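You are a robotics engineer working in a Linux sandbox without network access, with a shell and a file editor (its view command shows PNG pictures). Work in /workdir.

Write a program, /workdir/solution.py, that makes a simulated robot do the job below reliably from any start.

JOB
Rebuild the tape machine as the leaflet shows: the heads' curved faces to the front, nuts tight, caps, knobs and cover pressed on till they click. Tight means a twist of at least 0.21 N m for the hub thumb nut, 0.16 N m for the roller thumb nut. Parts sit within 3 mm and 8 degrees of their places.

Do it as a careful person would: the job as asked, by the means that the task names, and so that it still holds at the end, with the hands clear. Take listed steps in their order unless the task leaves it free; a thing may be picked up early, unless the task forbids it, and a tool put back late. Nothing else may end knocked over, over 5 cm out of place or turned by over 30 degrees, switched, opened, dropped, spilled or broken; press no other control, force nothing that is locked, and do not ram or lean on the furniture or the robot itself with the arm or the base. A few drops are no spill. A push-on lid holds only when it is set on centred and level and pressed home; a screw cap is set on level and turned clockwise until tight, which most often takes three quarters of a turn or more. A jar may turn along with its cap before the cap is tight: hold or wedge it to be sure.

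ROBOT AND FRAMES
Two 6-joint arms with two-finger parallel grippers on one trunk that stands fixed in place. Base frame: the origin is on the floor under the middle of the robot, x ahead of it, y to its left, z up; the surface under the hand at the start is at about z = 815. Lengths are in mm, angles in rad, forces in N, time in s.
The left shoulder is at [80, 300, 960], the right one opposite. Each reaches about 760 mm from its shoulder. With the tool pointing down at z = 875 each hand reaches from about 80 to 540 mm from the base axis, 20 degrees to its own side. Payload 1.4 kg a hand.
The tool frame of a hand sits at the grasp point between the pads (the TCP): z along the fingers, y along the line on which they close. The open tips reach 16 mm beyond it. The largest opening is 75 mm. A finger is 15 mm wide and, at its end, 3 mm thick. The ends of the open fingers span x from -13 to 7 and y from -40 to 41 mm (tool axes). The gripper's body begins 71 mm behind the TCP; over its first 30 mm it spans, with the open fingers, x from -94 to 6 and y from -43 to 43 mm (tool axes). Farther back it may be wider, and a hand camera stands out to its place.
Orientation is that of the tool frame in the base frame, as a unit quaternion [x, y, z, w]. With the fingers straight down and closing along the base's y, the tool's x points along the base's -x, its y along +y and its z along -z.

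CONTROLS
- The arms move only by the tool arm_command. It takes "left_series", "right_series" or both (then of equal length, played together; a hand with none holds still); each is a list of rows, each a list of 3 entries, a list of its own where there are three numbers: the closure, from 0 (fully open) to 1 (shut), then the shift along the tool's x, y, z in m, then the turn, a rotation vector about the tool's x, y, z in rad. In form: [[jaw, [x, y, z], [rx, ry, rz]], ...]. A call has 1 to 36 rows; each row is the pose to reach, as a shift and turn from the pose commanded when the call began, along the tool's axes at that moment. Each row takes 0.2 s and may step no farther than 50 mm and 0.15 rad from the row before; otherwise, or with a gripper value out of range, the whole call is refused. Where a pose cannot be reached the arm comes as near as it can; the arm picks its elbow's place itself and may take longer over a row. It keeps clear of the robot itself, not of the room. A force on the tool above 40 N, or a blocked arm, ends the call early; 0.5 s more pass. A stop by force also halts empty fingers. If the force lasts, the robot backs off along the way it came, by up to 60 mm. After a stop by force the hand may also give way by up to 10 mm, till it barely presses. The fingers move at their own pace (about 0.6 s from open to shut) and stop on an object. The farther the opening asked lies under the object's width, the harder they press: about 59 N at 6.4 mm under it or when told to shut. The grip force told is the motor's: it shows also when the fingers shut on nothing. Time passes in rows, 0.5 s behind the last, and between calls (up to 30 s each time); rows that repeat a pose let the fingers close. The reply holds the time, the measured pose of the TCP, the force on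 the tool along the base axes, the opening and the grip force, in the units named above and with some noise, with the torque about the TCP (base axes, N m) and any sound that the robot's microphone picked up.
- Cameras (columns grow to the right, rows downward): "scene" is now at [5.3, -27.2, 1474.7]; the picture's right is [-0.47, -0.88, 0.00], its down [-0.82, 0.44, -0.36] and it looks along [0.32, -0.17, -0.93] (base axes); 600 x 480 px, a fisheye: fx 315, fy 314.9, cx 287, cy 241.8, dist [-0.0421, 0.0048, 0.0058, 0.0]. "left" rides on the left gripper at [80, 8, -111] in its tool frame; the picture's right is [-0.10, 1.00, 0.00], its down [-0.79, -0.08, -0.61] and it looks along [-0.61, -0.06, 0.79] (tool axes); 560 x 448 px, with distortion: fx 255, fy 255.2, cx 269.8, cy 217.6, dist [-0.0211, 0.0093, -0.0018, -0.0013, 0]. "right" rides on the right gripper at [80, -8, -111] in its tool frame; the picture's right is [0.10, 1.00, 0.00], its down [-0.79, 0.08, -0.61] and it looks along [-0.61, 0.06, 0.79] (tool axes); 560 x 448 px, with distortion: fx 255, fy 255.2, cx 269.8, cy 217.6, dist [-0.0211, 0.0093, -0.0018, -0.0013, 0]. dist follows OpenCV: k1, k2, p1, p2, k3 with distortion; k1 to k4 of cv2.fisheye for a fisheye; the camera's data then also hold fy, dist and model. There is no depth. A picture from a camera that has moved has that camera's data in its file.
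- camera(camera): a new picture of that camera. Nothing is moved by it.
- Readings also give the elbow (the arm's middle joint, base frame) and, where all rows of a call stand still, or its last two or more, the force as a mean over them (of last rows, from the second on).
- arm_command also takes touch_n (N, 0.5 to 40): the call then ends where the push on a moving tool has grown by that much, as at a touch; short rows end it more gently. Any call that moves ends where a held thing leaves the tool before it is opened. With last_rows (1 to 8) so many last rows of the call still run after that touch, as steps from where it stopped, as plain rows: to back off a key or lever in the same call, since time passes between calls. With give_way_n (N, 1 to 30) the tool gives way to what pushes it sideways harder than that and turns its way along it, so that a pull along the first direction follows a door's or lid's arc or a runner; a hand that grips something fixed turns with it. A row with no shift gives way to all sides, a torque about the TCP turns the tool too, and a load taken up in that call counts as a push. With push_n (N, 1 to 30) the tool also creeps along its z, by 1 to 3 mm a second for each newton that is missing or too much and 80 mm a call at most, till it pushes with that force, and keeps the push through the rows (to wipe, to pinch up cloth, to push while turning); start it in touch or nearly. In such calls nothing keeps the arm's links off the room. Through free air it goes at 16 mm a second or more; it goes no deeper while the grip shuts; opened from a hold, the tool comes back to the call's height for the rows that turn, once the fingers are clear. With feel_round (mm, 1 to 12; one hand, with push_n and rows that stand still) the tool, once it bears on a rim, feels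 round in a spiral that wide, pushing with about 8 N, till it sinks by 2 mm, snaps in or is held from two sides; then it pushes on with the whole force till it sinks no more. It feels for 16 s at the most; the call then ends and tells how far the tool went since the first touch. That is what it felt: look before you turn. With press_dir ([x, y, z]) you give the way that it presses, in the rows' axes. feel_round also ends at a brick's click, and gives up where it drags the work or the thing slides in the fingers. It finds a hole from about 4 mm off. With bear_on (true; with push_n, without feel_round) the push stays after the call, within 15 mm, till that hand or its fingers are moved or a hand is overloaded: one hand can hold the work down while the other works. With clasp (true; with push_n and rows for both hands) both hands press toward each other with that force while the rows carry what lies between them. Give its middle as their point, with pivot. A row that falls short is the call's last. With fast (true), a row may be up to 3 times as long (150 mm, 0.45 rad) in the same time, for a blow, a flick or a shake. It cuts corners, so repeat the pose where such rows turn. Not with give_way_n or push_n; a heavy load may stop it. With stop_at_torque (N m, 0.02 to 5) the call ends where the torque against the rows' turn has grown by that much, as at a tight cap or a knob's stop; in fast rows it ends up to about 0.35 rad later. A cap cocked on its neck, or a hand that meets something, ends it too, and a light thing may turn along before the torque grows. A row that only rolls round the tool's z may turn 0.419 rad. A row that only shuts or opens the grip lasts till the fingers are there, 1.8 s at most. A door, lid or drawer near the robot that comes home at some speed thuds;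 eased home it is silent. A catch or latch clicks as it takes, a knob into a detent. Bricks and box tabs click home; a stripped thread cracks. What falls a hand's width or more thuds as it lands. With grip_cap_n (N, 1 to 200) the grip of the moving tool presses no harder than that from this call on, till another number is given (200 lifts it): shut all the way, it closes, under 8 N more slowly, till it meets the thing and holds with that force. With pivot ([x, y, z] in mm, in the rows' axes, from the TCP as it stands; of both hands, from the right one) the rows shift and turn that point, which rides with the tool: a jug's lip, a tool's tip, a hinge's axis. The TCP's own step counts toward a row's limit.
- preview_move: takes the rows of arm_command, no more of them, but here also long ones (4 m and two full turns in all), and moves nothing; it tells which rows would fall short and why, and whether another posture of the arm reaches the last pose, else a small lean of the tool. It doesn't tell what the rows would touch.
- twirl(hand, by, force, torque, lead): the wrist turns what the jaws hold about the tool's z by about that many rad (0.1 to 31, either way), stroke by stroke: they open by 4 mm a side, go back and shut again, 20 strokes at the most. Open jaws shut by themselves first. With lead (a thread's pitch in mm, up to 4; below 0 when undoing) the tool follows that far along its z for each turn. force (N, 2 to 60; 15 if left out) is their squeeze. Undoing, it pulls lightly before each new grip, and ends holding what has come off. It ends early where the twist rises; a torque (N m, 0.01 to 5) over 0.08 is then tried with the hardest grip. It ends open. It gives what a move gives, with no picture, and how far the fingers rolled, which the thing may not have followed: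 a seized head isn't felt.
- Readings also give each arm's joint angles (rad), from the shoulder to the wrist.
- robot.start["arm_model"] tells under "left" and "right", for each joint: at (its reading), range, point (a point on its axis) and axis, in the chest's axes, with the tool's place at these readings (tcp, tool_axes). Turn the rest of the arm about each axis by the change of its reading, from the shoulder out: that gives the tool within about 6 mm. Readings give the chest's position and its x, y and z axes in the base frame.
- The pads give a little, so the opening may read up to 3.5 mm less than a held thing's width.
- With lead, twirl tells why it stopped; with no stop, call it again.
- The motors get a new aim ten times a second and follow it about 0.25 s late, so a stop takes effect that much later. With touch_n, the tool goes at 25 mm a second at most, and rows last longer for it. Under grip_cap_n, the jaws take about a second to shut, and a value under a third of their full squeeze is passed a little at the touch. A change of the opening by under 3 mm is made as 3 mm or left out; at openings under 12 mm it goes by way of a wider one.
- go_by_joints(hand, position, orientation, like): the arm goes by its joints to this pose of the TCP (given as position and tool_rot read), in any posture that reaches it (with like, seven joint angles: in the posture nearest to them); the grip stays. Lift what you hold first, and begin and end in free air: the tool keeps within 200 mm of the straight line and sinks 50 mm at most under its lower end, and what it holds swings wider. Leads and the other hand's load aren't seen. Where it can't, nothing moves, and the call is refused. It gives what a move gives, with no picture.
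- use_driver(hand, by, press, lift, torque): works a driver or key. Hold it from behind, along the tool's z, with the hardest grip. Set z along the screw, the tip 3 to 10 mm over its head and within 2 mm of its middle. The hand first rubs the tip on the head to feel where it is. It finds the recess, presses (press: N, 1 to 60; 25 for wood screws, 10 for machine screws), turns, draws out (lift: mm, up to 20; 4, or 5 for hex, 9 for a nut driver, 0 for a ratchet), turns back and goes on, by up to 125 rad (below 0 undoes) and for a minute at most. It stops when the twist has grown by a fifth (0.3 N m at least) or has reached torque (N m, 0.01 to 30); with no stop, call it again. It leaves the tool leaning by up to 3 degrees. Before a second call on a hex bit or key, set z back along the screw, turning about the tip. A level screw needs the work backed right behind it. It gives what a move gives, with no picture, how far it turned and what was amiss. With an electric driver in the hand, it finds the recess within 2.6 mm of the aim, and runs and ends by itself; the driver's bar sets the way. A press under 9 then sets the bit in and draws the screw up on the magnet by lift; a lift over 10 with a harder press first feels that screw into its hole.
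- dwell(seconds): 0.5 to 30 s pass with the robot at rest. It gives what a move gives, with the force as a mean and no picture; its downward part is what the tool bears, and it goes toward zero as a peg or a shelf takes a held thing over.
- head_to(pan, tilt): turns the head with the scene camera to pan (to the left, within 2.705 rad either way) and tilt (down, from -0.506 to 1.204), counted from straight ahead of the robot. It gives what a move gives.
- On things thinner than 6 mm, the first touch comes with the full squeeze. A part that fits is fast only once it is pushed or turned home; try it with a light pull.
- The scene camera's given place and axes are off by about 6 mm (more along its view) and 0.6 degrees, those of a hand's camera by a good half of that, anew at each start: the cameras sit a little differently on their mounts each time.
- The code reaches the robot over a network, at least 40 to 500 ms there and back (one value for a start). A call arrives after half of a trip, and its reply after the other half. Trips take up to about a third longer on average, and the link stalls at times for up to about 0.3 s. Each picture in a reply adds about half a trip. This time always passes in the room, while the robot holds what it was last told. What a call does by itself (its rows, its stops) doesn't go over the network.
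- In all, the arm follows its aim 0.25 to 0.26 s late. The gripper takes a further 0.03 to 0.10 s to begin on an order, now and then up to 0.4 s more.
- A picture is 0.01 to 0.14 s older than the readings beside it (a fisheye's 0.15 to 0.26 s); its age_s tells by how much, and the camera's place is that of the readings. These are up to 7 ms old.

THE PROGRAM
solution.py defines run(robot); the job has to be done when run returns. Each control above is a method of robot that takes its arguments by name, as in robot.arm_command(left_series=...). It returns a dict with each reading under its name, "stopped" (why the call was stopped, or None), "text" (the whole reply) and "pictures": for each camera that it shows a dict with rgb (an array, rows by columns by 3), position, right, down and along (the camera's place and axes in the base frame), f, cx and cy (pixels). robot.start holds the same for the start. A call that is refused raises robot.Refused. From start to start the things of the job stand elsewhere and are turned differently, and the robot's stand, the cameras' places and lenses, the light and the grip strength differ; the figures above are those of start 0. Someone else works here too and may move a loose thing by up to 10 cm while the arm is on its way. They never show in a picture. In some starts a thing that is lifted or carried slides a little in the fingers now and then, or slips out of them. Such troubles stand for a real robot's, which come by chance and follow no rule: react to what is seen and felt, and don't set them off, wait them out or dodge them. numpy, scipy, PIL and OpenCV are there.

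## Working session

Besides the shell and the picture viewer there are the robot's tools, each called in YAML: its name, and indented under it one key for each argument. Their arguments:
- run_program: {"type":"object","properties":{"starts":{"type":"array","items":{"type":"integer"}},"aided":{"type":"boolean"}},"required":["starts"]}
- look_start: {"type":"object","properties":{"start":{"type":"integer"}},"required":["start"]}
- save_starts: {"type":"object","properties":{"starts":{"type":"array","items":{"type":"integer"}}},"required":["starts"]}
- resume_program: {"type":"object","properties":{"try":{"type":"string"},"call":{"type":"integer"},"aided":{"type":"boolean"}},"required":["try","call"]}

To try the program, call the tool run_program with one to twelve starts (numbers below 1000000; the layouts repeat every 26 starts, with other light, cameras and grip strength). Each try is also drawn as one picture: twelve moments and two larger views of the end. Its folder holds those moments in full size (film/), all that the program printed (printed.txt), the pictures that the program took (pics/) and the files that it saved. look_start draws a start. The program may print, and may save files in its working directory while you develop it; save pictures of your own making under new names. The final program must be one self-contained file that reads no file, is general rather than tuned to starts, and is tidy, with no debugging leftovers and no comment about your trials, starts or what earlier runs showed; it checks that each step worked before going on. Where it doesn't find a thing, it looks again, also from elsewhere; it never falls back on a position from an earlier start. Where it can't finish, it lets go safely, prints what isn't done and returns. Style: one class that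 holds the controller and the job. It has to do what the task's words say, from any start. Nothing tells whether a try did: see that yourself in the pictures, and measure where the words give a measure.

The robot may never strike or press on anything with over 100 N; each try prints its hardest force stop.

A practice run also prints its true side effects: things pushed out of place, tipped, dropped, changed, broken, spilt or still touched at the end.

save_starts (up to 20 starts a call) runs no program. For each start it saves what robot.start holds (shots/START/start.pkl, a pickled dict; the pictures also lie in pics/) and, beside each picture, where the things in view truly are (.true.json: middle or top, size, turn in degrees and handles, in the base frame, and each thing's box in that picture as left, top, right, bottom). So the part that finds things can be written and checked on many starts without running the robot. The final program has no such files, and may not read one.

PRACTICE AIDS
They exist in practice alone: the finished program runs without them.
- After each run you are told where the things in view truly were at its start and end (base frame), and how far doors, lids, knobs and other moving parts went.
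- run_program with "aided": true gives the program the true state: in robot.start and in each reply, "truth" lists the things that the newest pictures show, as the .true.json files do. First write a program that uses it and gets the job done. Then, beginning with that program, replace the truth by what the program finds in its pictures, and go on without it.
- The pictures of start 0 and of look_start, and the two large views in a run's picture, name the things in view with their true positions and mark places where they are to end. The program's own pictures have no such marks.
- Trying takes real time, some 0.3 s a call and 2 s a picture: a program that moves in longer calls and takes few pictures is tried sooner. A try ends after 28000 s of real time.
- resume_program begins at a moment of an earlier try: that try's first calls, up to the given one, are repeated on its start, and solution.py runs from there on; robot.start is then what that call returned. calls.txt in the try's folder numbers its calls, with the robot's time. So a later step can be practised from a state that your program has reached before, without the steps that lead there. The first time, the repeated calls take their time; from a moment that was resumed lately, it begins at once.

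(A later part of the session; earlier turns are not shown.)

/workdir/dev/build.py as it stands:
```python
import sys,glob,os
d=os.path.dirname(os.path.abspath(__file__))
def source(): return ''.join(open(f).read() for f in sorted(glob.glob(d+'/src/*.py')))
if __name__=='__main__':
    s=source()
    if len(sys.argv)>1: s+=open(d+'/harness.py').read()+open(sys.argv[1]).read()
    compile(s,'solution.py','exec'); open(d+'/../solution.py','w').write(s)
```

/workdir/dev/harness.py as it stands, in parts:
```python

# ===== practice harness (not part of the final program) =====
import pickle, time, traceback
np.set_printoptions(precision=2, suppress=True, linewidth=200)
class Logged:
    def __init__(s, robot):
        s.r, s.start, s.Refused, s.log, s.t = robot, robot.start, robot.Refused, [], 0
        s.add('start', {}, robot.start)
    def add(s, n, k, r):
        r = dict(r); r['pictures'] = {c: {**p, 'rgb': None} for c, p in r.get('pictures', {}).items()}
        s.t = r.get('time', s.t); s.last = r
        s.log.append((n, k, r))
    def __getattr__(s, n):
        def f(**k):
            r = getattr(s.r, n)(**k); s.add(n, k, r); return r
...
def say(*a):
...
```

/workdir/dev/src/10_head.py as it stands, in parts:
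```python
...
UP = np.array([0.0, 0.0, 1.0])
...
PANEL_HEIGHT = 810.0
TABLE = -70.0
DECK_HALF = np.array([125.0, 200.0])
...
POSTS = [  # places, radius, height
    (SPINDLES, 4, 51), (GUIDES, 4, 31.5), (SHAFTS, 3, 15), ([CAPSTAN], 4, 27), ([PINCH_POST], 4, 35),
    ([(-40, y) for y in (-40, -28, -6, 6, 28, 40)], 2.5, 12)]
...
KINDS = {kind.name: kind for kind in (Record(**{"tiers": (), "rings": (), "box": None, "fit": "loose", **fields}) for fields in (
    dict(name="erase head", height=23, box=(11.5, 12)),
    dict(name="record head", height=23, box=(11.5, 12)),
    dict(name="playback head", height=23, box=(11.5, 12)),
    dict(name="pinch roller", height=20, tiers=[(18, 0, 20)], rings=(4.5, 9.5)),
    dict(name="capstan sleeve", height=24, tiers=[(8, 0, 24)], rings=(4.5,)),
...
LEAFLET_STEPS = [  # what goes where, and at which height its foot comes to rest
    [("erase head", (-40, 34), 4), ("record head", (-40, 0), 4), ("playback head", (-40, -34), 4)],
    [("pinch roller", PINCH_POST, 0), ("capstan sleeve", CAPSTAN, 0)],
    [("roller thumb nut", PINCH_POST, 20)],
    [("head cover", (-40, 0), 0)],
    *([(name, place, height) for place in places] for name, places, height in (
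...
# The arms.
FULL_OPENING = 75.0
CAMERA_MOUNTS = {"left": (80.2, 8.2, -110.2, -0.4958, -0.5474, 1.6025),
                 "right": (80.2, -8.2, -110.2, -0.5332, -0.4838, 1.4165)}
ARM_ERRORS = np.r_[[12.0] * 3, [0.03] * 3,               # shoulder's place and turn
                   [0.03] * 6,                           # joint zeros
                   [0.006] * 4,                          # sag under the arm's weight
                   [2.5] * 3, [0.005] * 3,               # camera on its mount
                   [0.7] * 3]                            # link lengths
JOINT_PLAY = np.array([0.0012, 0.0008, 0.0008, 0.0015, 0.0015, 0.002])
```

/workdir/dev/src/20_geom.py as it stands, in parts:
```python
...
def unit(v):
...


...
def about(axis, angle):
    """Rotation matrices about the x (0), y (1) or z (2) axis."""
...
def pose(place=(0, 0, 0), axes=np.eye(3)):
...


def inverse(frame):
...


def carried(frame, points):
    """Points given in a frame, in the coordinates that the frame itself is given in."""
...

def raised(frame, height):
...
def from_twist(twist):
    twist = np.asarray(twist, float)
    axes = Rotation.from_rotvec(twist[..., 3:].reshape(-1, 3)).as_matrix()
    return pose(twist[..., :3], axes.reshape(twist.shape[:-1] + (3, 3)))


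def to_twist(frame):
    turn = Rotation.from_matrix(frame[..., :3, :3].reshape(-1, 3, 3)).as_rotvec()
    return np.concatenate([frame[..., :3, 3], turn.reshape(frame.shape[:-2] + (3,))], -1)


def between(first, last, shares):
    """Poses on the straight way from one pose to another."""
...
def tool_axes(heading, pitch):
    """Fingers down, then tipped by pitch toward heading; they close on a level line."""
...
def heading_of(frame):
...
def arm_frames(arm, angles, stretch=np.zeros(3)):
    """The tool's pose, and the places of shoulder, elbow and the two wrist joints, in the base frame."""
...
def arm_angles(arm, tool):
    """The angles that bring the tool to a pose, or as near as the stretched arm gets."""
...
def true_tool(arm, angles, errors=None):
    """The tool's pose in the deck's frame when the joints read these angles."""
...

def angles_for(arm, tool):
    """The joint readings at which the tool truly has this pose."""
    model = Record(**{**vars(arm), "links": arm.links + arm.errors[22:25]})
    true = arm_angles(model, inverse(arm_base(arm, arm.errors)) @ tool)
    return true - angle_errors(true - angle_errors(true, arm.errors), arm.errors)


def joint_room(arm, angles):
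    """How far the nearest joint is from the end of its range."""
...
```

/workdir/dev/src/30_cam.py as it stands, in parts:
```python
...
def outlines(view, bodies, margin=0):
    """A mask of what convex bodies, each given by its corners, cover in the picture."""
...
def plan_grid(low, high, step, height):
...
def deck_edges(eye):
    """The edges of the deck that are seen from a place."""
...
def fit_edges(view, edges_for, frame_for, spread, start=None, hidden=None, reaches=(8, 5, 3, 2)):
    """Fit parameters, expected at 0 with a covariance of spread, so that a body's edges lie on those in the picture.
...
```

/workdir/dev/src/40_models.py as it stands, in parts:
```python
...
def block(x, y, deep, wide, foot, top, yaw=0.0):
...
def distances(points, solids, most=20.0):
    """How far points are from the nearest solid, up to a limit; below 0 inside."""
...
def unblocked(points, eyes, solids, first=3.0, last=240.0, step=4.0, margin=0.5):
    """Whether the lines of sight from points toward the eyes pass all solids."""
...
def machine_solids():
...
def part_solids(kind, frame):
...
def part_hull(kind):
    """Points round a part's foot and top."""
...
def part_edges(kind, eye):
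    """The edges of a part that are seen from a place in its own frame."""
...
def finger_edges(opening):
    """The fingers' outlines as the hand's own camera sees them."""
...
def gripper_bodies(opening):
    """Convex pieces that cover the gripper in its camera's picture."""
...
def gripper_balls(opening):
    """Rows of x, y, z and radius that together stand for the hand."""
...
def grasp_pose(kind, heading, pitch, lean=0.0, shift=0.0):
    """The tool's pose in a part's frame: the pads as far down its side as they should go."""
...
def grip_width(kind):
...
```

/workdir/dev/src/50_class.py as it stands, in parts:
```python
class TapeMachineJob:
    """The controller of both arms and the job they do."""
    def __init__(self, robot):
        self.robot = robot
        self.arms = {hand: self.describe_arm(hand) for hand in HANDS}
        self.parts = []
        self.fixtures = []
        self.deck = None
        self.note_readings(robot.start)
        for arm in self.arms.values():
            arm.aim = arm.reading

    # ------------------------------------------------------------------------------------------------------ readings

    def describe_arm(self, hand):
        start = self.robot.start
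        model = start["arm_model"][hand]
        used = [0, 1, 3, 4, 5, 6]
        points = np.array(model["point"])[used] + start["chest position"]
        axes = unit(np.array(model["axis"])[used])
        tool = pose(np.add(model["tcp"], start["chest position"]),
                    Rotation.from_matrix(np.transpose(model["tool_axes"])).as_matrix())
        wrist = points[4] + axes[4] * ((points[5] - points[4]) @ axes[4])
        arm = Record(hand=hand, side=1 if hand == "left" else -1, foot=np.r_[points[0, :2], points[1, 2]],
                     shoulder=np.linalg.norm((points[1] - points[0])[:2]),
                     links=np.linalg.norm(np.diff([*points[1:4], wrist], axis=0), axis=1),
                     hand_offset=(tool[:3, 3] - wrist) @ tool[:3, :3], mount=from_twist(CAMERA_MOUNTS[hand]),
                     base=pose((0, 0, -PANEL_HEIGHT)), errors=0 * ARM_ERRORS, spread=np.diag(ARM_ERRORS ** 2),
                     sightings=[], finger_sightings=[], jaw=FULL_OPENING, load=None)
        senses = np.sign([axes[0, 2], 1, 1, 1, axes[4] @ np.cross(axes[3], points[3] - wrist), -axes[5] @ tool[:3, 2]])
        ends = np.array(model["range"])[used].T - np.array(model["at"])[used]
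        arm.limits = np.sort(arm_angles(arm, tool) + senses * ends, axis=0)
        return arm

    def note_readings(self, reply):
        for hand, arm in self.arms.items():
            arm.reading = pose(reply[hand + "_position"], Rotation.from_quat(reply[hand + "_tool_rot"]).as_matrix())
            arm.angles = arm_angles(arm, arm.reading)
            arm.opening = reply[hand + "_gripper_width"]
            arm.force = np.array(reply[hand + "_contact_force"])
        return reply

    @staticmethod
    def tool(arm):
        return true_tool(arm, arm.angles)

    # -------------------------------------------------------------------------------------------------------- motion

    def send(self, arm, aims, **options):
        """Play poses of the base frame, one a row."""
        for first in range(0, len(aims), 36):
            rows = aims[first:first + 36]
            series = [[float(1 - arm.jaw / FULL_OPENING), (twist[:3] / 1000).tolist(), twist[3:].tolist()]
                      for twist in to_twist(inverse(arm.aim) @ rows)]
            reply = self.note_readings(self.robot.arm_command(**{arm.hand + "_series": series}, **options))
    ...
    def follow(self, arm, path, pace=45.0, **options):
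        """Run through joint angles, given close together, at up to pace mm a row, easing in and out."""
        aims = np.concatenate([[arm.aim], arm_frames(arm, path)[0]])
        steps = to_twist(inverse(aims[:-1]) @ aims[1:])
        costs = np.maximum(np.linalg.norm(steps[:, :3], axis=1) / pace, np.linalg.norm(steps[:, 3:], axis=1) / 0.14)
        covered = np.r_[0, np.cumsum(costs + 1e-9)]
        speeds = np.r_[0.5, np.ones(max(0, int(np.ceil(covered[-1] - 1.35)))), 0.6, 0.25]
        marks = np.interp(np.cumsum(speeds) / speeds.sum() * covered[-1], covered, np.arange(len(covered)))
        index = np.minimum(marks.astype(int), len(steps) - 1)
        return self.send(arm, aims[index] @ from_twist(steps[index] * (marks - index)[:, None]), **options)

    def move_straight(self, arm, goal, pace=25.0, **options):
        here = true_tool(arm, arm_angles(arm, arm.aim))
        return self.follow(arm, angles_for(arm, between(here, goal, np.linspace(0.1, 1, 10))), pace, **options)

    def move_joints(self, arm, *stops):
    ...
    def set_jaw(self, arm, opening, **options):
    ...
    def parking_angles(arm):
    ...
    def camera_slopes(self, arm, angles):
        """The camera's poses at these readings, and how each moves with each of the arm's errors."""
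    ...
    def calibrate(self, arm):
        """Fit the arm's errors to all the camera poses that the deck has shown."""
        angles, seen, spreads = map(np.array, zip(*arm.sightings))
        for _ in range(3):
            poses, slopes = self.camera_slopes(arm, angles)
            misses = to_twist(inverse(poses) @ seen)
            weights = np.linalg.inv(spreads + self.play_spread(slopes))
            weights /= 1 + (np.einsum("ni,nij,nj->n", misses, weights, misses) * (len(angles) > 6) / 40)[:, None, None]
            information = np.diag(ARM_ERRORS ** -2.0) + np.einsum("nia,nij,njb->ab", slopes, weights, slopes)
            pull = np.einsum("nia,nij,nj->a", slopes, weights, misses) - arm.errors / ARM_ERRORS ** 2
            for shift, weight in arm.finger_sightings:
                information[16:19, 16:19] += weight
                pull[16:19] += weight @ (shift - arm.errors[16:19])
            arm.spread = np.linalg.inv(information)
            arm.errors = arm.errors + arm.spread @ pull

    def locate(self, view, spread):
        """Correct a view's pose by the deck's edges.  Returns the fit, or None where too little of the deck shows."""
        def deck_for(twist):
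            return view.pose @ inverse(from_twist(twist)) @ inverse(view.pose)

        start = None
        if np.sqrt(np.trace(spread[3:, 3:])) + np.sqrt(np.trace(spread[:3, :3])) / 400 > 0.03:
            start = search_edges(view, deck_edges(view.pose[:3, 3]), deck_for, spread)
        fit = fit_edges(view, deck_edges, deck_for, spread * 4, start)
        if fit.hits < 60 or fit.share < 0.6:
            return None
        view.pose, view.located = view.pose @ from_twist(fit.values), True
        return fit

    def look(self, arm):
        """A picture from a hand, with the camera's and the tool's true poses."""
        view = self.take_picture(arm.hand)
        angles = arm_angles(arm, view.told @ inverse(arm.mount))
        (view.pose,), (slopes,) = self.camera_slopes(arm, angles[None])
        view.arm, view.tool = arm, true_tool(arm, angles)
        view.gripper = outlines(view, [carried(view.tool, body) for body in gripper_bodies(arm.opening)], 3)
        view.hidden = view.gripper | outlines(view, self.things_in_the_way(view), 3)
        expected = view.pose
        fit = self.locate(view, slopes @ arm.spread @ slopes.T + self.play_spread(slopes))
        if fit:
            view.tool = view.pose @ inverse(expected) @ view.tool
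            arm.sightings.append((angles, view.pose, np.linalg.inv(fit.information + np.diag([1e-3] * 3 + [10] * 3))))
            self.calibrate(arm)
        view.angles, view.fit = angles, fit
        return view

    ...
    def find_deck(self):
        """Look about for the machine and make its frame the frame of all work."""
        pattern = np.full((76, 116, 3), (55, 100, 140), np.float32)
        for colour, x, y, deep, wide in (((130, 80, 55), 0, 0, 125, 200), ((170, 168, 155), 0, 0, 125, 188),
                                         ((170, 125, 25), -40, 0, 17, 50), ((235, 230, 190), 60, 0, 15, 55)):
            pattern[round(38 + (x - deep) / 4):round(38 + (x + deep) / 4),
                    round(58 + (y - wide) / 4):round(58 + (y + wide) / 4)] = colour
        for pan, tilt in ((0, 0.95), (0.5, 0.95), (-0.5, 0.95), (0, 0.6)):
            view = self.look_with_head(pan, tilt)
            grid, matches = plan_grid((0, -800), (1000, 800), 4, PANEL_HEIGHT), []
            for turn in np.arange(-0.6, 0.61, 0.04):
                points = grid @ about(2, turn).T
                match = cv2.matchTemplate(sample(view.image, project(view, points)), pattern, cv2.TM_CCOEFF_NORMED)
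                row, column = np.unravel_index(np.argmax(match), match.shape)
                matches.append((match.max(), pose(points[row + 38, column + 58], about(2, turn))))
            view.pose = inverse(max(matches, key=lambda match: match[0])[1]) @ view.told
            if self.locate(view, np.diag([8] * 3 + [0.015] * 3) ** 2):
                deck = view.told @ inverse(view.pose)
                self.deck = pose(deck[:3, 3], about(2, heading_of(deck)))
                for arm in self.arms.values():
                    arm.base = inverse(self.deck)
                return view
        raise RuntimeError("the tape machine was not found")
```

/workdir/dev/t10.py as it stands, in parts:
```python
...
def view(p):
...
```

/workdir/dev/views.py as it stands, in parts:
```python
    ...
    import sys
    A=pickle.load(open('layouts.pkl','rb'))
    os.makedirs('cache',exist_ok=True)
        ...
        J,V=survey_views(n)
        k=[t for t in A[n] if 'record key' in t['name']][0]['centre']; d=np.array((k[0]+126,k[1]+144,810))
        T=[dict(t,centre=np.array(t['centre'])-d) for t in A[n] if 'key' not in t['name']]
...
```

```bash
cd /workdir/dev; python3 - <<'E'
s=open('src/50_class.py').read()
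s=s.replace('''        self.fixtures = []
''','''        self.fixtures = machine_solids() + [block(0, 0, 2000, 2000, TABLE - 100, TABLE)]
''')
s=s.replace('''            for shift, weight in arm.finger_sightings:
                information[16:19, 16:19] += weight
                pull[16:19] += weight @ (shift - arm.errors[16:19])
''','''            if arm.finger_sightings:
                mounts, spreads_of_mounts = zip(*arm.finger_sightings)
                weight = np.linalg.inv(np.mean(spreads_of_mounts, 0) + np.diag([0.3] * 3 + [0.002] * 3) ** 2)
                information[16:22, 16:22] += weight
                pull[16:22] += weight @ (np.median(mounts, 0) - arm.errors[16:22])
''')
s=s.replace('''        angles, seen, spreads = map(np.array, zip(*arm.sightings))
''','''        angles, seen, spreads = (np.reshape([sighting[i] for sighting in arm.sightings], (-1, *shape))
                                 for i, shape in enumerate([(6,), (4, 4), (6, 6)]))
''')
s=s.replace('''    @staticmethod
    def camera_pose(arm, angles, errors):
        return true_tool(arm, angles, errors) @ pose(errors[..., 16:19]) @ arm.mount @ from_twist(
            errors[..., 16:22] * (0, 0, 0, 1, 1, 1))
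''','''    @staticmethod
    def camera_pose(arm, angles, errors):
        return true_tool(arm, angles, errors) @ true_mount(arm, errors[..., 16:22])
''')
s=s.replace('''        fit = fit_edges(view, deck_edges, deck_for, spread * 4, start)
''','''        solids = self.solids(fixed=False) + [solid for arm in self.arms.values() if arm.load and arm is view.arm
                                             for solid in part_solids(arm.load.kind, view.tool @ arm.load.in_hand)]
        edges = deck_edges(view.pose[:3, 3])
        edges = edges[unblocked(edges[:, :3], view.pose[:3, 3], solids, last=120, margin=2)]
        fit = fit_edges(view, lambda eye: edges, deck_for, spread * 4, start)
''')
s=s.replace('''        (view.pose,), (slopes,) = self.camera_slopes(arm, angles[None])
        view.arm, view.tool = arm, true_tool(arm, angles)
        view.gripper = outlines(view, [carried(view.tool, body) for body in gripper_bodies(arm.opening)], 3)
        view.hidden = view.gripper | outlines(view, self.things_in_the_way(view), 3)
''','''        if arm.load is None and arm.opening > 30 and len(arm.finger_sightings) < 5:
            self.sight_fingers(arm, view)
        (view.pose,), (slopes,) = self.camera_slopes(arm, angles[None])
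        view.arm, view.tool = arm, true_tool(arm, angles)
        view.hidden = outlines(view, [carried(view.tool, body) for body in gripper_bodies(arm.opening)], 3)
''')
s=s.replace('''    def look(self, arm):
''','''    def sight_fingers(self, arm, view):
        """Learn from the fingers' outlines how the camera sits on its hand."""
        view.pose = np.eye(4)
        edges = finger_edges(arm.opening)
        fit = fit_edges(view, lambda eye: edges, lambda errors: inverse(true_mount(arm, errors)),
                        np.diag(ARM_ERRORS[16:22] * 1.3) ** 2, arm.errors[16:22], reaches=(14, 10, 6, 4, 2, 2))
        if fit.share > 0.7:
            arm.finger_sightings.append((fit.values, fit.spread))
            self.calibrate(arm)

    def look(self, arm):
''')
s=s.replace('''                for arm in self.arms.values():
                    arm.base = inverse(self.deck)
''','''                for arm in self.arms.values():
                    arm.base = inverse(self.deck)
                shelf = inverse(self.deck) @ pose(SHELF[:3])
                self.fixtures.append(block(*shelf[:2, 3], *SHELF[3:], TABLE, SHELF[2] - PANEL_HEIGHT, heading_of(shelf)))
''')
s=s.replace("self.deck = pose(deck[:3, 3], about(2, heading_of(deck)))","self.deck = pose((*deck[:2, 3], PANEL_HEIGHT), about(2, heading_of(deck)))")
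s=s.replace('''        """Run through joint angles, given close together, at up to pace mm a row, easing in and out."""
''','''        """Run through joint angles, given close together, at up to pace mm a row, easing in and out."""
''')
s=s.replace("np.linalg.norm(steps[:, 3:], axis=1) / 0.14)","np.linalg.norm(steps[:, 3:], axis=1) / np.minimum(0.14, pace / 200))")
open('src/50_class.py','w').write(s)
s=open('src/10_head.py').read()
s=s.replace('''FULL_OPENING = 75.0
''','''FULL_OPENING = 75.0
SHELF = (0.0, 0.0, 855.0, 147.0, 425.0)                  # what carries them: middle of its top, half depth, half width
''')
open('src/10_head.py','w').write(s)
s=open('src/20_geom.py').read()
s=s.replace('''def angles_for(arm, tool):''','''def true_mount(arm, errors):
    return pose(errors[..., :3]) @ arm.mount @ from_twist(errors * (0, 0, 0, 1, 1, 1))


def angles_for(arm, tool):''')
s=s.replace('''    turn = Rotation.from_matrix(frame[..., :3, :3].reshape(-1, 3, 3)).as_rotvec()
''','''    turn = Rotation.from_matrix(frame[..., :3, :3].reshape(-1, 3, 3)).as_rotvec() if frame.size else np.zeros(0)
''')
s=s.replace('''    axes = Rotation.from_rotvec(twist[..., 3:].reshape(-1, 3)).as_matrix()
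''','''    axes = Rotation.from_rotvec(twist[..., 3:].reshape(-1, 3)).as_matrix()
''')
open('src/20_geom.py','w').write(s)
E
cat > src/60_plan.py <<'E'
    # ------------------------------------------------------------------------------------------------------ planning

    def solids(self, without=None, fixed=True):
        return self.fixtures * fixed + [solid for part in self.parts if part is not without and part.in_hand is None
                                        for solid in part_solids(part.kind, part.pose)]

    @staticmethod
    def clearance(arm, angles, opening, solids, load=None, most=12.0):
        """How near the arm, the hand and points that it carries come to any solid.  Fingertips may go nearer to tops."""
        tools, balls = true_tool(arm, angles), gripper_balls(opening)
        fine, coarse = balls[balls[:, 3] == 0, :3], balls[balls[:, 3] > 0]
        points = carried(tools, fine) + np.outer(fine[:, 2] > -1, 3 * UP)
        if load is not None:
            points = np.concatenate([points, carried(tools, load)], -2)
        joints = carried(arm.base, arm_frames(arm, angles)[1])
        links = np.einsum("lj,njk->nlk", [[0, 1, 0, 0], [0, .6, .4, 0], [0, .3, .7, 0], [0, 0, 1, 0], [0, 0, 0, 1]], joints)
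        gaps = distances(np.concatenate([carried(tools, coarse[:, :3]), links], -2), solids, most + 45)
        return np.minimum(distances(points, solids, most).min(-1), (gaps - np.r_[coarse[:, 3], [45] * 5]).min(-1))

    def grips(self, arm, kind, frame, solids, rise, picking):
        """The best way for a hand to have a part at a place, for each way of holding it.

        A hold is a pitch and, for a box, the side that it is taken from.  The hand must get away upward by rise.
        """
        headings = {"head cover": (np.pi / 2, -np.pi / 2)}.get(kind.name, (0.0, np.pi) if kind.box else HEADINGS)
        width, best = grip_width(kind), {}
        variants = [(0.0, 0.0, 14.0), (0.0, 0.0, 6.0)] if picking else [(0.0, 0.0, 6.0)]
        if picking:
            variants += [(0.0, shift, 6.0) for shift in (-4.0, 4.0)] + [(lean, 0.0, 8.0) for lean in (-0.15, 0.15, -0.3, 0.3)]
        for lean, shift, spare in variants:
            heading, pitch = (a.ravel() for a in np.meshgrid(headings, PITCHES))
            tools = frame @ grasp_pose(kind, heading, pitch, lean, shift)
            angles, above = angles_for(arm, tools), angles_for(arm, raised(tools, rise))
            room = np.minimum(joint_room(arm, angles), joint_room(arm, above))
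            costs = ((np.maximum(0.3 - room, 0) / 0.14) ** 2 + 2 * (pitch - 0.1) ** 2 + 0.15 * angles[:, 5] ** 2
                     + 14 * abs(lean) + 0.5 * abs(shift) + (picking and spare < 10))
            holds = [(round(float(h), 2) if kind.box else None, float(p)) for h, p in zip(heading, pitch)]
            open_ = np.flatnonzero((room > 0.04) & (costs < [best[hold].cost if hold in best else np.inf for hold in holds]))
            gaps = np.full(len(tools), 12.0)
            for share in (0.0, 1.0, 0.3, 0.6):
                if len(open_):
                    way = angles[open_] + share * (above - angles)[open_]
                    gaps[open_] = np.minimum(gaps[open_], self.clearance(arm, way, width + spare, solids))
                    open_ = open_[gaps[open_] > 1.0]
            for i in open_:
                cost = costs[i] + (max(7 - gaps[i], 0) / 2.5) ** 2
                if holds[i] not in best or cost < best[holds[i]].cost:
                    best[holds[i]] = Record(arm=arm, cost=cost, tool=tools[i], opening=width + spare, gap=gaps[i],
                                            hold=holds[i], lean=lean, shift=shift, rise=rise, frame=frame)
        return best

    @staticmethod
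    def best_transfer(picks, puts):
        """Of grips by hand and hold at two places, the cheapest pair that agrees in both."""
        pairs = [(pick.cost + puts[hand][hold].cost, pick, puts[hand][hold])
                 for hand in HANDS for hold, pick in picks[hand].items() if hold in puts[hand]]
        return min(pairs, key=lambda pair: pair[0], default=(np.inf, None, None))

    def free_spots(self, part, seat, solids):
        """Poses in which a part could wait on the panel or the table, the most handy first."""
        spots = np.vstack([plan_grid((-100, -170), (105, 171), 10, 0.0).reshape(-1, 3),
                           plan_grid((-240, -400), (100, 401), 20, TABLE).reshape(-1, 3)])
        radius = grip_width(part.kind) / 2
        room = distances(spots + 2.5 * UP, [solid for solid in solids if solid[7] > 2 or TABLE < solid[7] < 0], 70)
        room = np.minimum(room, np.where(spots[:, 2] == 0, (DECK_HALF - (0, 12) - np.abs(spots[:, :2])).min(1) + 12,
                                         distances(spots + 5 * UP, self.fixtures[:1], 200) - 30)) - radius
        room[~self.on_table(spots, 60)] = 0
        reaches = [np.linalg.norm((spots - carried(arm.base, arm.foot[None]))[:, :2], axis=1) for arm in self.arms.values()]
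        costs = (np.maximum(np.max(reaches, 0) - 440, 0) / 40 + np.maximum(30 - room, 0) / 6 + (spots[:, 2] < 0)
                 + np.linalg.norm(spots - seat[:3, 3], axis=1) / 300)
        chosen = []
        for i in np.argsort(costs):
            if room[i] > 12 and len(chosen) < 8 and all(np.linalg.norm(spots[i] - other) > 70 for other in chosen):
                chosen.append(spots[i])
        yaws = HEADINGS[::3] if part.kind.box else [0.0]
        frames = [pose(spot, about(2, yaw)) for spot in chosen for yaw in yaws]
        return [frame for frame in frames if distances(carried(frame, part_hull(part.kind)) + 2.5 * UP, [
            solid for solid in solids if solid[7] > frame[2, 3] + 2]).min() > 8
            and (frame[2, 3] < 0 or (np.abs(carried(frame, part_hull(part.kind))[:, :2]) < DECK_HALF - (0, 13)).all())]

    def on_table(self, points, margin):
        return points[..., 0] > -240 + margin

    def plan_move(self, part, seat):
        """The grips for a part's next move: to its seat, or to a spot from which it can be taken there better."""
        kind, solids = part.kind, self.solids(without=part)

        def at(frame, rise, picking):
            return {hand: self.grips(arm, kind, frame, solids, rise, picking) for hand, arm in self.arms.items()}

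        picks, seats = at(part.pose, kind.height + 15, True), at(seat, entry_height(seat) + 8, False)
        if kind.name == "head cover":
            for hand, grips in at(seat @ pose(axes=about(2, np.pi)), entry_height(seat) + 8, False).items():
                seats[hand].update({hold: grip for hold, grip in grips.items()
                                    if hold not in seats[hand] or grip.cost < seats[hand][hold].cost})
        cost, pick, put = self.best_transfer(picks, seats)
        plan = Record(cost=cost, pick=pick, put=put, final=True)
        least = sum(min([grip.cost for hand in HANDS for grip in grips[hand].values()], default=np.inf)
                    for grips in (picks, seats))
        for frame in self.free_spots(part, seat, solids):
            if plan.cost <= least + RELAY_COST + (0 if plan.final else 2.5):
                break
            spot = at(frame, kind.height + 15, False)
            cost, pick, put = self.best_transfer(picks, spot)
            cost += self.best_transfer(spot, seats)[0] + RELAY_COST
            if cost < plan.cost:
                plan = Record(cost=cost, pick=pick, put=put, final=False)
        return plan

    def travel(self, arm, goal):
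        """Take the tool to a pose through free air."""
        solids, here = self.solids(), self.aimed(arm)
        load = arm.load and carried(arm.load.in_hand, part_hull(arm.load.kind))
        opening = max(arm.jaw, arm.opening)
        ends = np.array([arm_angles(arm, arm.aim), angles_for(arm, goal)])
        end_gaps = self.clearance(arm, ends, opening, solids, load, 25)
        foot = carried(arm.base, arm.foot[None])[0]

        def way_up(tool, height, back):
            top = pose(unit((foot - tool[:3, 3]) * (1, 1, 0)) * back) @ raised(tool, max(0.0, height - tool[2, 3]))
            return np.clip(angles_for(arm, between(tool, top, np.linspace(0, 1, 13))), *(arm.limits + [[0.03], [-0.03]]))

        best = (-np.inf, None, None)
        for height, back in ((TABLE, 0), (50, 0), (80, 0), (105, 0), (105, 40), (130, 0), (130, 60), (160, 0), (160, 100),
                             (200, 160), (250, 200)):
            up, down = way_up(here, height, back), way_up(goal, height, back)[::-1]
            path = np.vstack([up, np.linspace(up[-1], down[0], 30), down, ends[1]])
            places = true_tool(arm, path)[:, :3, 3]
            gaps = self.clearance(arm, path, opening, solids, load, 25)
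            wanted = np.min([np.minimum(gap - 1 + 0.15 * np.linalg.norm((places - end[:3, 3])[:, :2], axis=1), 20)
                             for gap, end in zip(end_gaps, (here, goal))], 0)
            if (gaps - wanted).min() > best[0]:
                best = ((gaps - wanted).min(), path, gaps)
            if best[0] >= 0:
                break
        shortfall, path, gaps = best
        if shortfall < 0 and gaps.min() < min(2.0, end_gaps.min() - 1):
            raise Trouble("there is no free way for the hand")
        reply = self.follow(arm, path, np.clip(2.5 * gaps, 12, 45))
        if reply["stopped"]:
            raise Trouble("the hand met something on its way")

    @staticmethod
    def aimed(arm):
        """Where the tool would truly be if the arm stood just as it was last told."""
        return true_tool(arm, arm_angles(arm, arm.aim))
E
cat >> src/40_models.py <<'E'


def entry_height(seat):
    """How far above its seat a part's foot comes clear of what it is set over."""
    if np.abs(seat[:2, 3] - (-40, 0)).max() < 1 and seat[2, 3] == 0:
        return 28.0
    return max(height for places, _, height in POSTS for place in places if np.hypot(*(seat[:2, 3] - place)) < 8) - seat[2, 3]


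class Trouble(Exception):
    """A step did not go as it should."""
E
python3 - <<'E'
s=open('src/10_head.py').read()
s=s.replace('''JOINT_PLAY =''','''HEADINGS = np.arange(-12, 12) * np.pi / 12
PITCHES = np.arange(-3, 11) / 10
RELAY_COST = 6.0
JOINT_PLAY =''')
open('src/10_head.py','w').write(s)
s=open('src/50_class.py').read()
s=s.replace('''        here = true_tool(arm, arm_angles(arm, arm.aim))
        return self.follow(arm, angles_for(arm, between(here, goal,''','''        return self.follow(arm, angles_for(arm, between(self.aimed(arm), goal,''')
open('src/50_class.py','w').write(s)
E
cat > simplan.py <<'E'
from lib import *
import sys,time
def setup(n):
    C=pickle.load(open(f'cache/{n}.pkl','rb')); C.pop('views'); C=Record(**C)
    J=TapeMachineJob.__new__(TapeMachineJob)
    J.arms={h:Record(**a) for h,a in C.arms.items()}
    J.fixtures=machine_solids()+[block(0,0,2000,2000,TABLE-100,TABLE),block(-C.deck[0],-C.deck[1],147,425,TABLE,45)]
    J.parts=[]
    for t in C.truth:
        F=pose(np.r_[t['centre'][:2],TABLE],about(2,np.radians(t['yaw']+90)))
        if t['name'] in KINDS: J.parts.append(Record(kind=KINDS[t['name']],pose=F,in_hand=None,seated=False))
        if t['name']=='leaflet':
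            for k in range(5):
                c=F[:3,3]+F[:3,0]*(k*12.); J.fixtures.append(block(*c[:2],96-k*12,210,TABLE,TABLE+53*(k+1),heading_of(F)))
    return J
if __name__=='__main__':
  for n in map(int,sys.argv[1:]):
    J=setup(n); t0=time.time(); out=[]; relays=0
    if n==0: print(J.arms['left'].limits)
    for step in LEAFLET_STEPS:
        for name,place,z in step:
            seat=pose((*place,z)); c=[p for p in J.parts if p.kind.name==name and not p.seated]
            if not c: continue
            p=min(c,key=lambda p:np.linalg.norm(p.pose[:3,3]-seat[:3,3]))
            for k in range(3):
                pl=J.plan_move(p,seat)
                if pl.pick is None: out.append(f'FAIL {name} {p.pose[:2,3].astype(int)}'); break
                if pl.cost>13 or min(pl.pick.gap,pl.put.gap)<2.5: out.append(f'{name} {p.pose[:2,3].astype(int)} c{pl.cost:.0f} p{pl.pick.hold[1]} l{pl.pick.lean} s{pl.pick.shift} g{pl.pick.gap:.1f}/{pl.put.gap:.1f}')
                p.pose=pl.put.frame
                if pl.final: break
                relays+=1
            p.pose=seat; p.seated=True
    print(n,f'{time.time()-t0:.0f}s relays {relays}:','; '.join(out),flush=True)
E
export OMP_NUM_THREADS=1; (timeout 560 python3 simplan.py 0 1 2 3 4 5 6 7 8 9 10 11 > /tmp/v1.txt 2>&1 &  timeout 560 python3 simplan.py 12 13 14 15 16 17 18 19 20 21 22 23 > /tmp/v2.txt 2>&1; wait); cat /tmp/v1.txt /tmp/v2.txt
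```

```text
[[-3.02 -1.54 -0.21 -4.44 -1.54 -2.06]
 [ 2.58  2.06  2.81 -1.37  1.54  2.06]]
0 3s relays 1: 
1 3s relays 0: 
2 3s relays 0: FAIL playback head [-31 218]; FAIL capstan sleeve [-156  139]
3 3s relays 1: record head [-147  125] c18 p-0.1 l0.3 s0.0 g5.9/10.0
4 3s relays 0: 
5 3s relays 1: playback head [-117  215] c16 p-0.2 l0.3 s0.0 g4.4/10.0
6 3s relays 0: FAIL record head [-153  170]
7 3s relays 0: 
8 3s relays 1: 
9 3s relays 1: playback head [-79 231] c12 p0.1 l0.3 s0.0 g7.4/1.8; FAIL reel table [166 -46]
10 3s relays 0: FAIL guide roller [-145  -14]
11 3s relays 0: FAIL erase head [-120  213]
12 3s relays 0: 
13 3s relays 0: playback head [-99 237] c6 p0.6 l0.0 s0.0 g5.3/2.0
14 3s relays 0: 
15 3s relays 0: 
16 3s relays 0: 
17 3s relays 0: 
18 3s relays 0: 
19 3s relays 1: FAIL pinch roller [152  61]; FAIL reel table [ 180 -155]
20 3s relays 0: FAIL record head [-81 213]
21 3s relays 1: FAIL playback head [-102  220]; capstan sleeve [-131   30] c17 p-0.2 l-0.3 s0.0 g3.8/10.2
22 3s relays 1: 
23 3s relays 1: capstan sleeve [-84 205] c17 p0.0 l0.15 s0.0 g1.1/11.0; FAIL reel table [186  16]
```

```bash
cd /workdir/dev
cat > src/70_act.py <<'E'

    # ------------------------------------------------------------------------------------------------ moving one part

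    def shift(self, arm, tool, goal, pace=12.0, **options):
        """Move so that the tool, which truly stands at one pose, comes to another."""
        return self.move_straight(arm, goal @ inverse(tool) @ self.aimed(arm), pace, **options)

    def settle(self, arm, goal, tolerance=0.7, pace=12.0):
        for _ in range(4):
            miss = to_twist(inverse(self.tool(arm)) @ goal)
            if np.linalg.norm(miss[:3]) < tolerance and np.linalg.norm(miss[3:]) < 0.02:
                return
            if self.shift(arm, self.tool(arm), goal, pace)["stopped"]:
                raise Trouble("the hand met something")

    def measure(self, view, part, spread=4.0):
        """Fit a standing part's place to a picture."""
        kind, frame, solids = part.kind, part.pose, self.solids(without=part)
        edges = part_edges(kind, (inverse(frame) @ view.pose)[:3, 3])
        edges = edges[unblocked(carried(frame, edges[:, :3]), view.pose[:3, 3], solids, first=6)]

        def frame_for(values):
            return frame @ pose(values[..., :3], about(2, values[..., 3]))

        spreads = np.diag([spread, spread, 0.5 if view.located else 2.0, 0.15 if kind.box else 1e-3]) ** 2
        fit = fit_edges(view, lambda eye: edges, frame_for, spreads, reaches=(10, 7, 5, 3, 2, 2))
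        fit.pose = frame_for(fit.values)
        return fit

    def measure_held(self, view, part):
        """Fit a held part's pose in the hand to a picture."""
        kind, middle = part.kind, pose(part.kind.height / 2 * UP)
        frame = view.tool @ part.in_hand @ middle

        def frame_for(values):
            return frame @ from_twist(values) @ inverse(middle)

        spreads = np.diag([2.5, 2.5, 2.0, 0.05, 0.05, 0.05 if kind.box else 1e-3]) ** 2
        fit = fit_edges(view, lambda eye: part_edges(kind, eye), frame_for, spreads, hidden=0 * view.hidden,
                        reaches=(10, 7, 5, 3, 2, 2))
        fit.pose = frame_for(fit.values)
        return fit

    def use(self, arm):
        for other in self.arms.values():
            if other is not arm:
                self.park(other)

    def park(self, arm):
        goal = self.parking_angles(arm)
        if np.abs(arm.angles - goal).max() > 0.1:
            self.travel(arm, true_tool(arm, goal))
E
python3 - <<'E'
s=open('src/50_class.py').read()
s=s.replace('''        return true_tool(arm, arm.angles)
''','''        return arm.offset @ true_tool(arm, arm.angles)
''')
s=s.replace("jaw=FULL_OPENING, load=None)","offset=np.eye(4), jaw=FULL_OPENING, load=None)")
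s=s.replace('''        view.angles, view.fit = angles, fit
''','''        view.angles, view.fit, arm.offset = angles, fit, view.tool @ inverse(true_tool(arm, angles))
''')
open('src/50_class.py','w').write(s)
s=open('src/60_plan.py').read()
s=s.replace('''        reply = self.follow(arm, path, np.clip(2.5 * gaps, 12, 45))
''','''        reply, arm.offset = self.follow(arm, path, np.clip(2.5 * gaps, 12, 45)), np.eye(4)
''')
open('src/60_plan.py','w').write(s)
import pickle,numpy as np
A=pickle.load(open('layouts.pkl','rb'))
L={}
for n,T in A.items():
    k=[t for t in T if 'record key' in t['name']][0]['centre']
    L[n]=((k[0]+126,k[1]+144),[(t['name'],t['centre'][0],t['centre'][1],t['yaw']) for t in T if 'key' not in t['name']])
open('aid.py','w').write('LAYOUTS='+repr(L)+'''
def aided_setup(J,robot):
    T=robot.start['truth']
    n=max(LAYOUTS,key=lambda n:sum(any(t['name']==u[0] and abs(t['centre'][0]-u[1])+abs(t['centre'][1]-u[2])<4 for u in LAYOUTS[n][1]) for t in T))
    d,T=LAYOUTS[n]; J.true_deck=np.r_[d,810.]; say('layout',n,d)
    for name,x,y,yaw in T:
        F=pose((x-d[0],y-d[1],TABLE),about(2,np.radians(yaw+90)))
        if name in KINDS: J.parts.append(Record(kind=KINDS[name],pose=F,in_hand=None,seated=False))
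        if name=='leaflet':
            for k in range(5):
                c=F[:3,3]+F[:3,0]*(k*12.); J.fixtures.append(block(*c[:2],96-k*12,210,TABLE,TABLE+53*(k+1),heading_of(F)))
def truth_of(J,robot,name,near):
    c=[t for t in robot.last.get('truth',[]) if t['name']==name]
    if not c: return None
    t=min(c,key=lambda t:np.linalg.norm(t['centre']-J.true_deck-near))
    return (np.array(t['centre'])-J.true_deck-(0,0,KINDS[name].height/2)-near),t['yaw'],t['tilt']
def warm_up(J,a):
    f=carried(a.base,a.foot[None])[0]; az=np.arctan2(-f[1],-f[0]); dist=np.hypot(*f[:2])
    for (r,sw,z,pitch,turn) in [(min(dist,480),az,150,.3,0),(min(dist-30,440),az,120,.1,-.7*a.side),(min(dist-60,400),az,120,-0.1,.7*a.side)]:
        p=np.r_[f[:2]+r*np.array([np.cos(sw),np.sin(sw)]),z]
        for k in range(10):
            q=angles_for(a,pose(p,tool_axes(sw+turn,pitch+k*.06)))
            if joint_room(a,q)>0.03: break
        J.move_joints(a,q); v=J.look(a); say(a.hand,v.fit and (v.fit.hits,v.fit.seen),len(a.finger_sightings))
''')
s=open('build.py').read()
s=s.replace("open(d+'/harness.py').read()+open(sys.argv[1]).read()","open(d+'/harness.py').read()+''.join(open(f).read() for f in sys.argv[1:])")
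open('build.py','w').write(s)
E
cat > e3.py <<'E'
def experiment(robot):
    J=TapeMachineJob(robot)
    for a in J.arms.values(): J.move_joints(a,J.parking_angles(a))
    J.find_deck(); aided_setup(J,robot)
    for a in J.arms.values():
        warm_up(J,a); say(a.errors[16:22])
        # touch test
        for pitch in (0.1,):
            g=pose((-90,0,15+12),tool_axes(-0.4*a.side,pitch)); a.jaw=0
            J.travel(a,g); J.look(a); J.settle(a,g)
            for k in range(8):
                J.move_straight(a,raised(J.aimed(a),-(8 if k==0 else 1.5)),6); t=J.tool(a)
                say(' touch',k,'aim',J.aimed(a)[2,3].round(1),'tip',carried(t,np.array([[6.65,0,15],[-8.65,0,15]]))[:,2],a.force)
            v=J.look(a); say(' tip by camera',carried(v.tool,np.array([[6.65,0,15],[-8.65,0,15]]))[:,2])
            J.move_straight(a,raised(g,30))
        a.jaw=75; J.park(a)
    for step in LEAFLET_STEPS:
        for name,place,z in step:
            if name=='head cover': return
            seat=pose((*place,z)); p=min([p for p in J.parts if p.kind.name==name and not p.seated],key=lambda p:np.linalg.norm(p.pose[:3,3]-seat[:3,3]))
            pl=J.plan_move(p,seat); say('==',name,robot.t,len(robot.log),pl.final,pl.pick and (pl.pick.arm.hand,pl.pick.hold,pl.pick.gap,pl.put.gap))
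            if not pl.pick or not pl.final: continue
            a=pl.pick.arm; J.use(a); a.jaw=pl.pick.opening
            J.travel(a,raised(pl.pick.tool,pl.pick.rise)); v=J.look(a); f=J.measure(v,p)
            say(' measure',v.located,f.values,f.hits,f.seen)
            g=f.pose@inverse(p.pose)@pl.pick.tool; p.pose=f.pose
            J.settle(a,raised(g,pl.pick.rise),1.0)
            J.shift(a,J.tool(a),g); say(' down miss',(J.tool(a)-g)[:3,3],'aim-tool',(J.aimed(a)-J.tool(a))[:3,3]); J.settle(a,g,1.0)
            v=J.look(a); f=J.measure(v,p,2); say(' again',v.located,f.values,f.hits,f.seen,(v.tool-g)[:3,3])
            r=J.set_jaw(a,0); say(' grip',a.opening,r[a.hand+'_grip_force'],r['stopped'])
            p.in_hand=inverse(J.tool(a))@p.pose; a.load=p
            J.move_straight(a,raised(J.aimed(a),pl.pick.rise))
            H=entry_height(seat)
            J.travel(a,raised(pl.put.tool,H+6)); seat=pl.put.frame
            if not p.kind.box: p.in_hand=p.in_hand@pose(axes=about(2,-heading_of(J.tool(a)@p.in_hand)))
            for k in range(4):
                v=J.look(a); f=J.measure_held(v,p); p.in_hand=inverse(v.tool)@f.pose
                if not p.kind.box: seat=pose(seat[:3,3],about(2,heading_of(f.pose)))
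                e=to_twist(inverse(raised(seat,H+4))@f.pose)
                say(' held',v.fit and (v.fit.hits,v.fit.seen),f.values,f.hits,f.seen,'sd',np.sqrt(np.diag(f.spread))[:3],'err',e,truth_of(J,robot,name,f.pose[:3,3]))
                if np.hypot(*e[:2])<0.5 and np.linalg.norm(e[3:])<0.02: break
                J.settle(a,raised(seat,H+4)@inverse(p.in_hand),0.4)
            for h in (H-4,H/2-3,-2):
                r=J.move_straight(a,raised(J.aimed(a),h-(J.tool(a)@p.in_hand)[2,3]+seat[2,3]),6)
                say(' down',h,((J.tool(a)@p.in_hand)-seat)[:3,3],a.force,r['stopped'],r['text'].split('\n')[-1][:0],[k for k in r if 'sound' in k])
                if (J.tool(a)@p.in_hand)[2,3]-seat[2,3]>h+4: break
            v=J.look(a); f=J.measure_held(v,p); say(' seated',f.values,(f.pose-seat)[:3,3],truth_of(J,robot,name,seat[:3,3]))
            J.set_jaw(a,pl.put.opening); p.in_hand=None; a.load=None; p.pose=seat; p.seated=True
            J.move_straight(a,raised(J.aimed(a),H+25)); v=J.look(a); f=J.measure(v,p,2); say(' after',f.values,f.hits,f.seen,truth_of(J,robot,name,seat[:3,3]))
E
python3 build.py aid.py e3.py
```

```text
(no output)
```

run_program:
  starts: [12,18]
  aided: true

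```text
start 12: the program ran to its end; ended at 265 s after 166 calls; force stops 1, the hardest at 40 N; side effects: none; picture: runs/012_start12/film.png
truly, at the start (base frame, mm): reel table middle [493.0, 375.0, 747.0], turned 57.0 degrees; hub adaptor middle [649.0, 175.0, 753.0], turned -111.0 degrees; guide roller middle [629.0, -32.0, 750.0], turned -158.0 degrees; reel table middle [621.0, -342.0, 747.0], turned 124.0 degrees; hub adaptor middle [280.0, -529.0, 753.0], turned -133.0 degrees; guide roller middle [638.0, -131.0, 750.0], turned 64.0 degrees; erase head middle [355.0, 247.0, 751.0], turned -8.0 degrees; record head middle [294.0, 196.0, 751.0], turned -146.0 degrees; playback head middle [391.0, 181.0, 751.0], turned -129.0 degrees; capstan sleeve middle [497.0, 175.0, 752.0], turned -121.0 degrees; pinch roller middle [263.0, -261.0, 750.0], turned 117.0 degrees; hub thumb nut middle [566.0, 143.0, 748.0], turned -102.0 degrees; roller cap middle [355.0, 334.0, 747.0], turned -33.0 degrees; level knob middle [488.0, 256.0, 750.0], turned -88.0 degrees; hub thumb nut middle [529.0, -336.0, 748.0], turned -5.0 degrees; roller cap middle [385.0, -479.0, 747.0], turned -136.0 degrees
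truly, at the end (base frame, mm): reel table middle [493.0, 375.0, 747.0], turned 57.0 degrees; hub adaptor middle [649.0, 175.0, 753.0], turned -111.0 degrees; guide roller middle [629.0, -32.0, 750.0], turned -158.0 degrees; reel table middle [621.0, -342.0, 747.0], turned 124.0 degrees; guide roller middle [638.0, -131.0, 750.0], turned 64.0 degrees; erase head middle [438.0, -43.0, 826.0], turned -90.0 degrees; record head middle [383.0, -78.0, 831.0], turned -92.0 degrees; playback head middle [348.0, -74.0, 826.0], turned -107.0 degrees; pinch roller middle [263.0, -261.0, 750.0], turned 117.0 degrees; hub thumb nut middle [566.0, 143.0, 748.0], turned -102.0 degrees; roller cap middle [355.0, 334.0, 747.0], turned -33.0 degrees; level knob middle [488.0, 256.0, 750.0], turned -88.0 degrees; hub thumb nut middle [529.0, -336.0, 748.0], turned -5.0 degrees; level knob middle [428.0, -360.0, 750.0], turned -75.0 degrees; head cover middle [290.0, -360.0, 757.0], turned -81.0 degrees; tape machine deck record key middle [299.0, -219.0, 785.0], slid to -0.0 (shut 0.0, open 2.0)
truly, parts that move: tape machine deck record key slides from 0 (shut) to 2 (open) mm: -0 at the start, -0 to -0 on the way, -0 at the end
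 (most recent call last):
  File "solution.py", line 993, in run
    experiment(lg)
    ~~~~~~~~~~^^^^
  File "solution.py", line 1055, in experiment
    J.travel(a,raised(pl.put.tool,H+6)); seat=pl.put.frame
    ~~~~~~~~^^^^^^^^^^^^^^^^^^^^^^^^^^^
  File "solution.py", line 908, in travel
    raise Trouble("there is no free way for the hand")
<run_path>.Trouble: there is no free way for the hand

start 18: the program ran to its end; ended at 238 s after 162 calls; force stops 0; side effects: none; picture: runs/012_start18/film.png
truly, at the start (base frame, mm): reel table middle [628.0, 219.0, 747.0], turned 68.0 degrees; hub adaptor middle [655.0, 367.0, 753.0], turned 44.0 degrees; guide roller middle [590.0, 291.0, 750.0], turned -153.0 degrees; reel table middle [636.0, 74.0, 747.0], turned 148.0 degrees; hub adaptor middle [625.0, -377.0, 753.0], turned -13.0 degrees; guide roller middle [482.0, -321.0, 750.0], turned -170.0 degrees; erase head middle [283.0, 388.0, 751.0], turned 166.0 degrees; record head middle [259.0, 261.0, 751.0], turned 101.0 degrees; playback head middle [388.0, 305.0, 751.0], turned -98.0 degrees; capstan sleeve middle [548.0, 549.0, 752.0], turned 8.0 degrees; pinch roller middle [396.0, -397.0, 750.0], turned 32.0 degrees; hub thumb nut middle [496.0, 367.0, 748.0], turned -11.0 degrees; roller cap middle [443.0, 432.0, 747.0], turned -118.0 degrees; level knob middle [340.0, 375.0, 750.0], turned 17.0 degrees; hub thumb nut middle [504.0, -179.0, 748.0], turned -53.0 degrees; roller cap middle [540.0, -316.0, 747.0], turned 116.0 degrees
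truly, at the end (base frame, mm): reel table middle [628.0, 219.0, 747.0], turned 68.0 degrees; hub adaptor middle [655.0, 367.0, 753.0], turned 44.0 degrees; reel table middle [636.0, 74.0, 747.0], turned 148.0 degrees; hub adaptor middle [625.0, -377.0, 753.0], turned -13.0 degrees; guide roller middle [482.0, -321.0, 750.0], turned -170.0 degrees; erase head middle [383.0, 106.0, 831.0], turned -90.0 degrees; record head middle [259.0, 261.0, 751.0], turned 101.0 degrees; playback head middle [388.0, 305.0, 751.0], turned -98.0 degrees; capstan sleeve middle [548.0, 549.0, 752.0], turned 8.0 degrees; pinch roller middle [396.0, -397.0, 750.0], turned 32.0 degrees; hub thumb nut middle [496.0, 367.0, 748.0], turned -11.0 degrees; roller cap middle [443.0, 432.0, 747.0], turned -118.0 degrees; level knob middle [340.0, 375.0, 750.0], turned 17.0 degrees; hub thumb nut middle [504.0, -179.0, 748.0], turned -53.0 degrees; level knob middle [370.0, -256.0, 750.0], turned -83.0 degrees; head cover middle [281.0, -218.0, 757.0], turned -73.0 degrees
 (most recent call last):
  File "solution.py", line 993, in run
    experiment(lg)
    ~~~~~~~~~~^^^^
  File "solution.py", line 1055, in experiment
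    J.travel(a,raised(pl.put.tool,H+6)); seat=pl.put.frame
    ~~~~~~~~^^^^^^^^^^^^^^^^^^^^^^^^^^^
  File "solution.py", line 908, in travel
    raise Trouble("there is no free way for the hand")
<run_path>.Trouble: there is no free way for the hand
```

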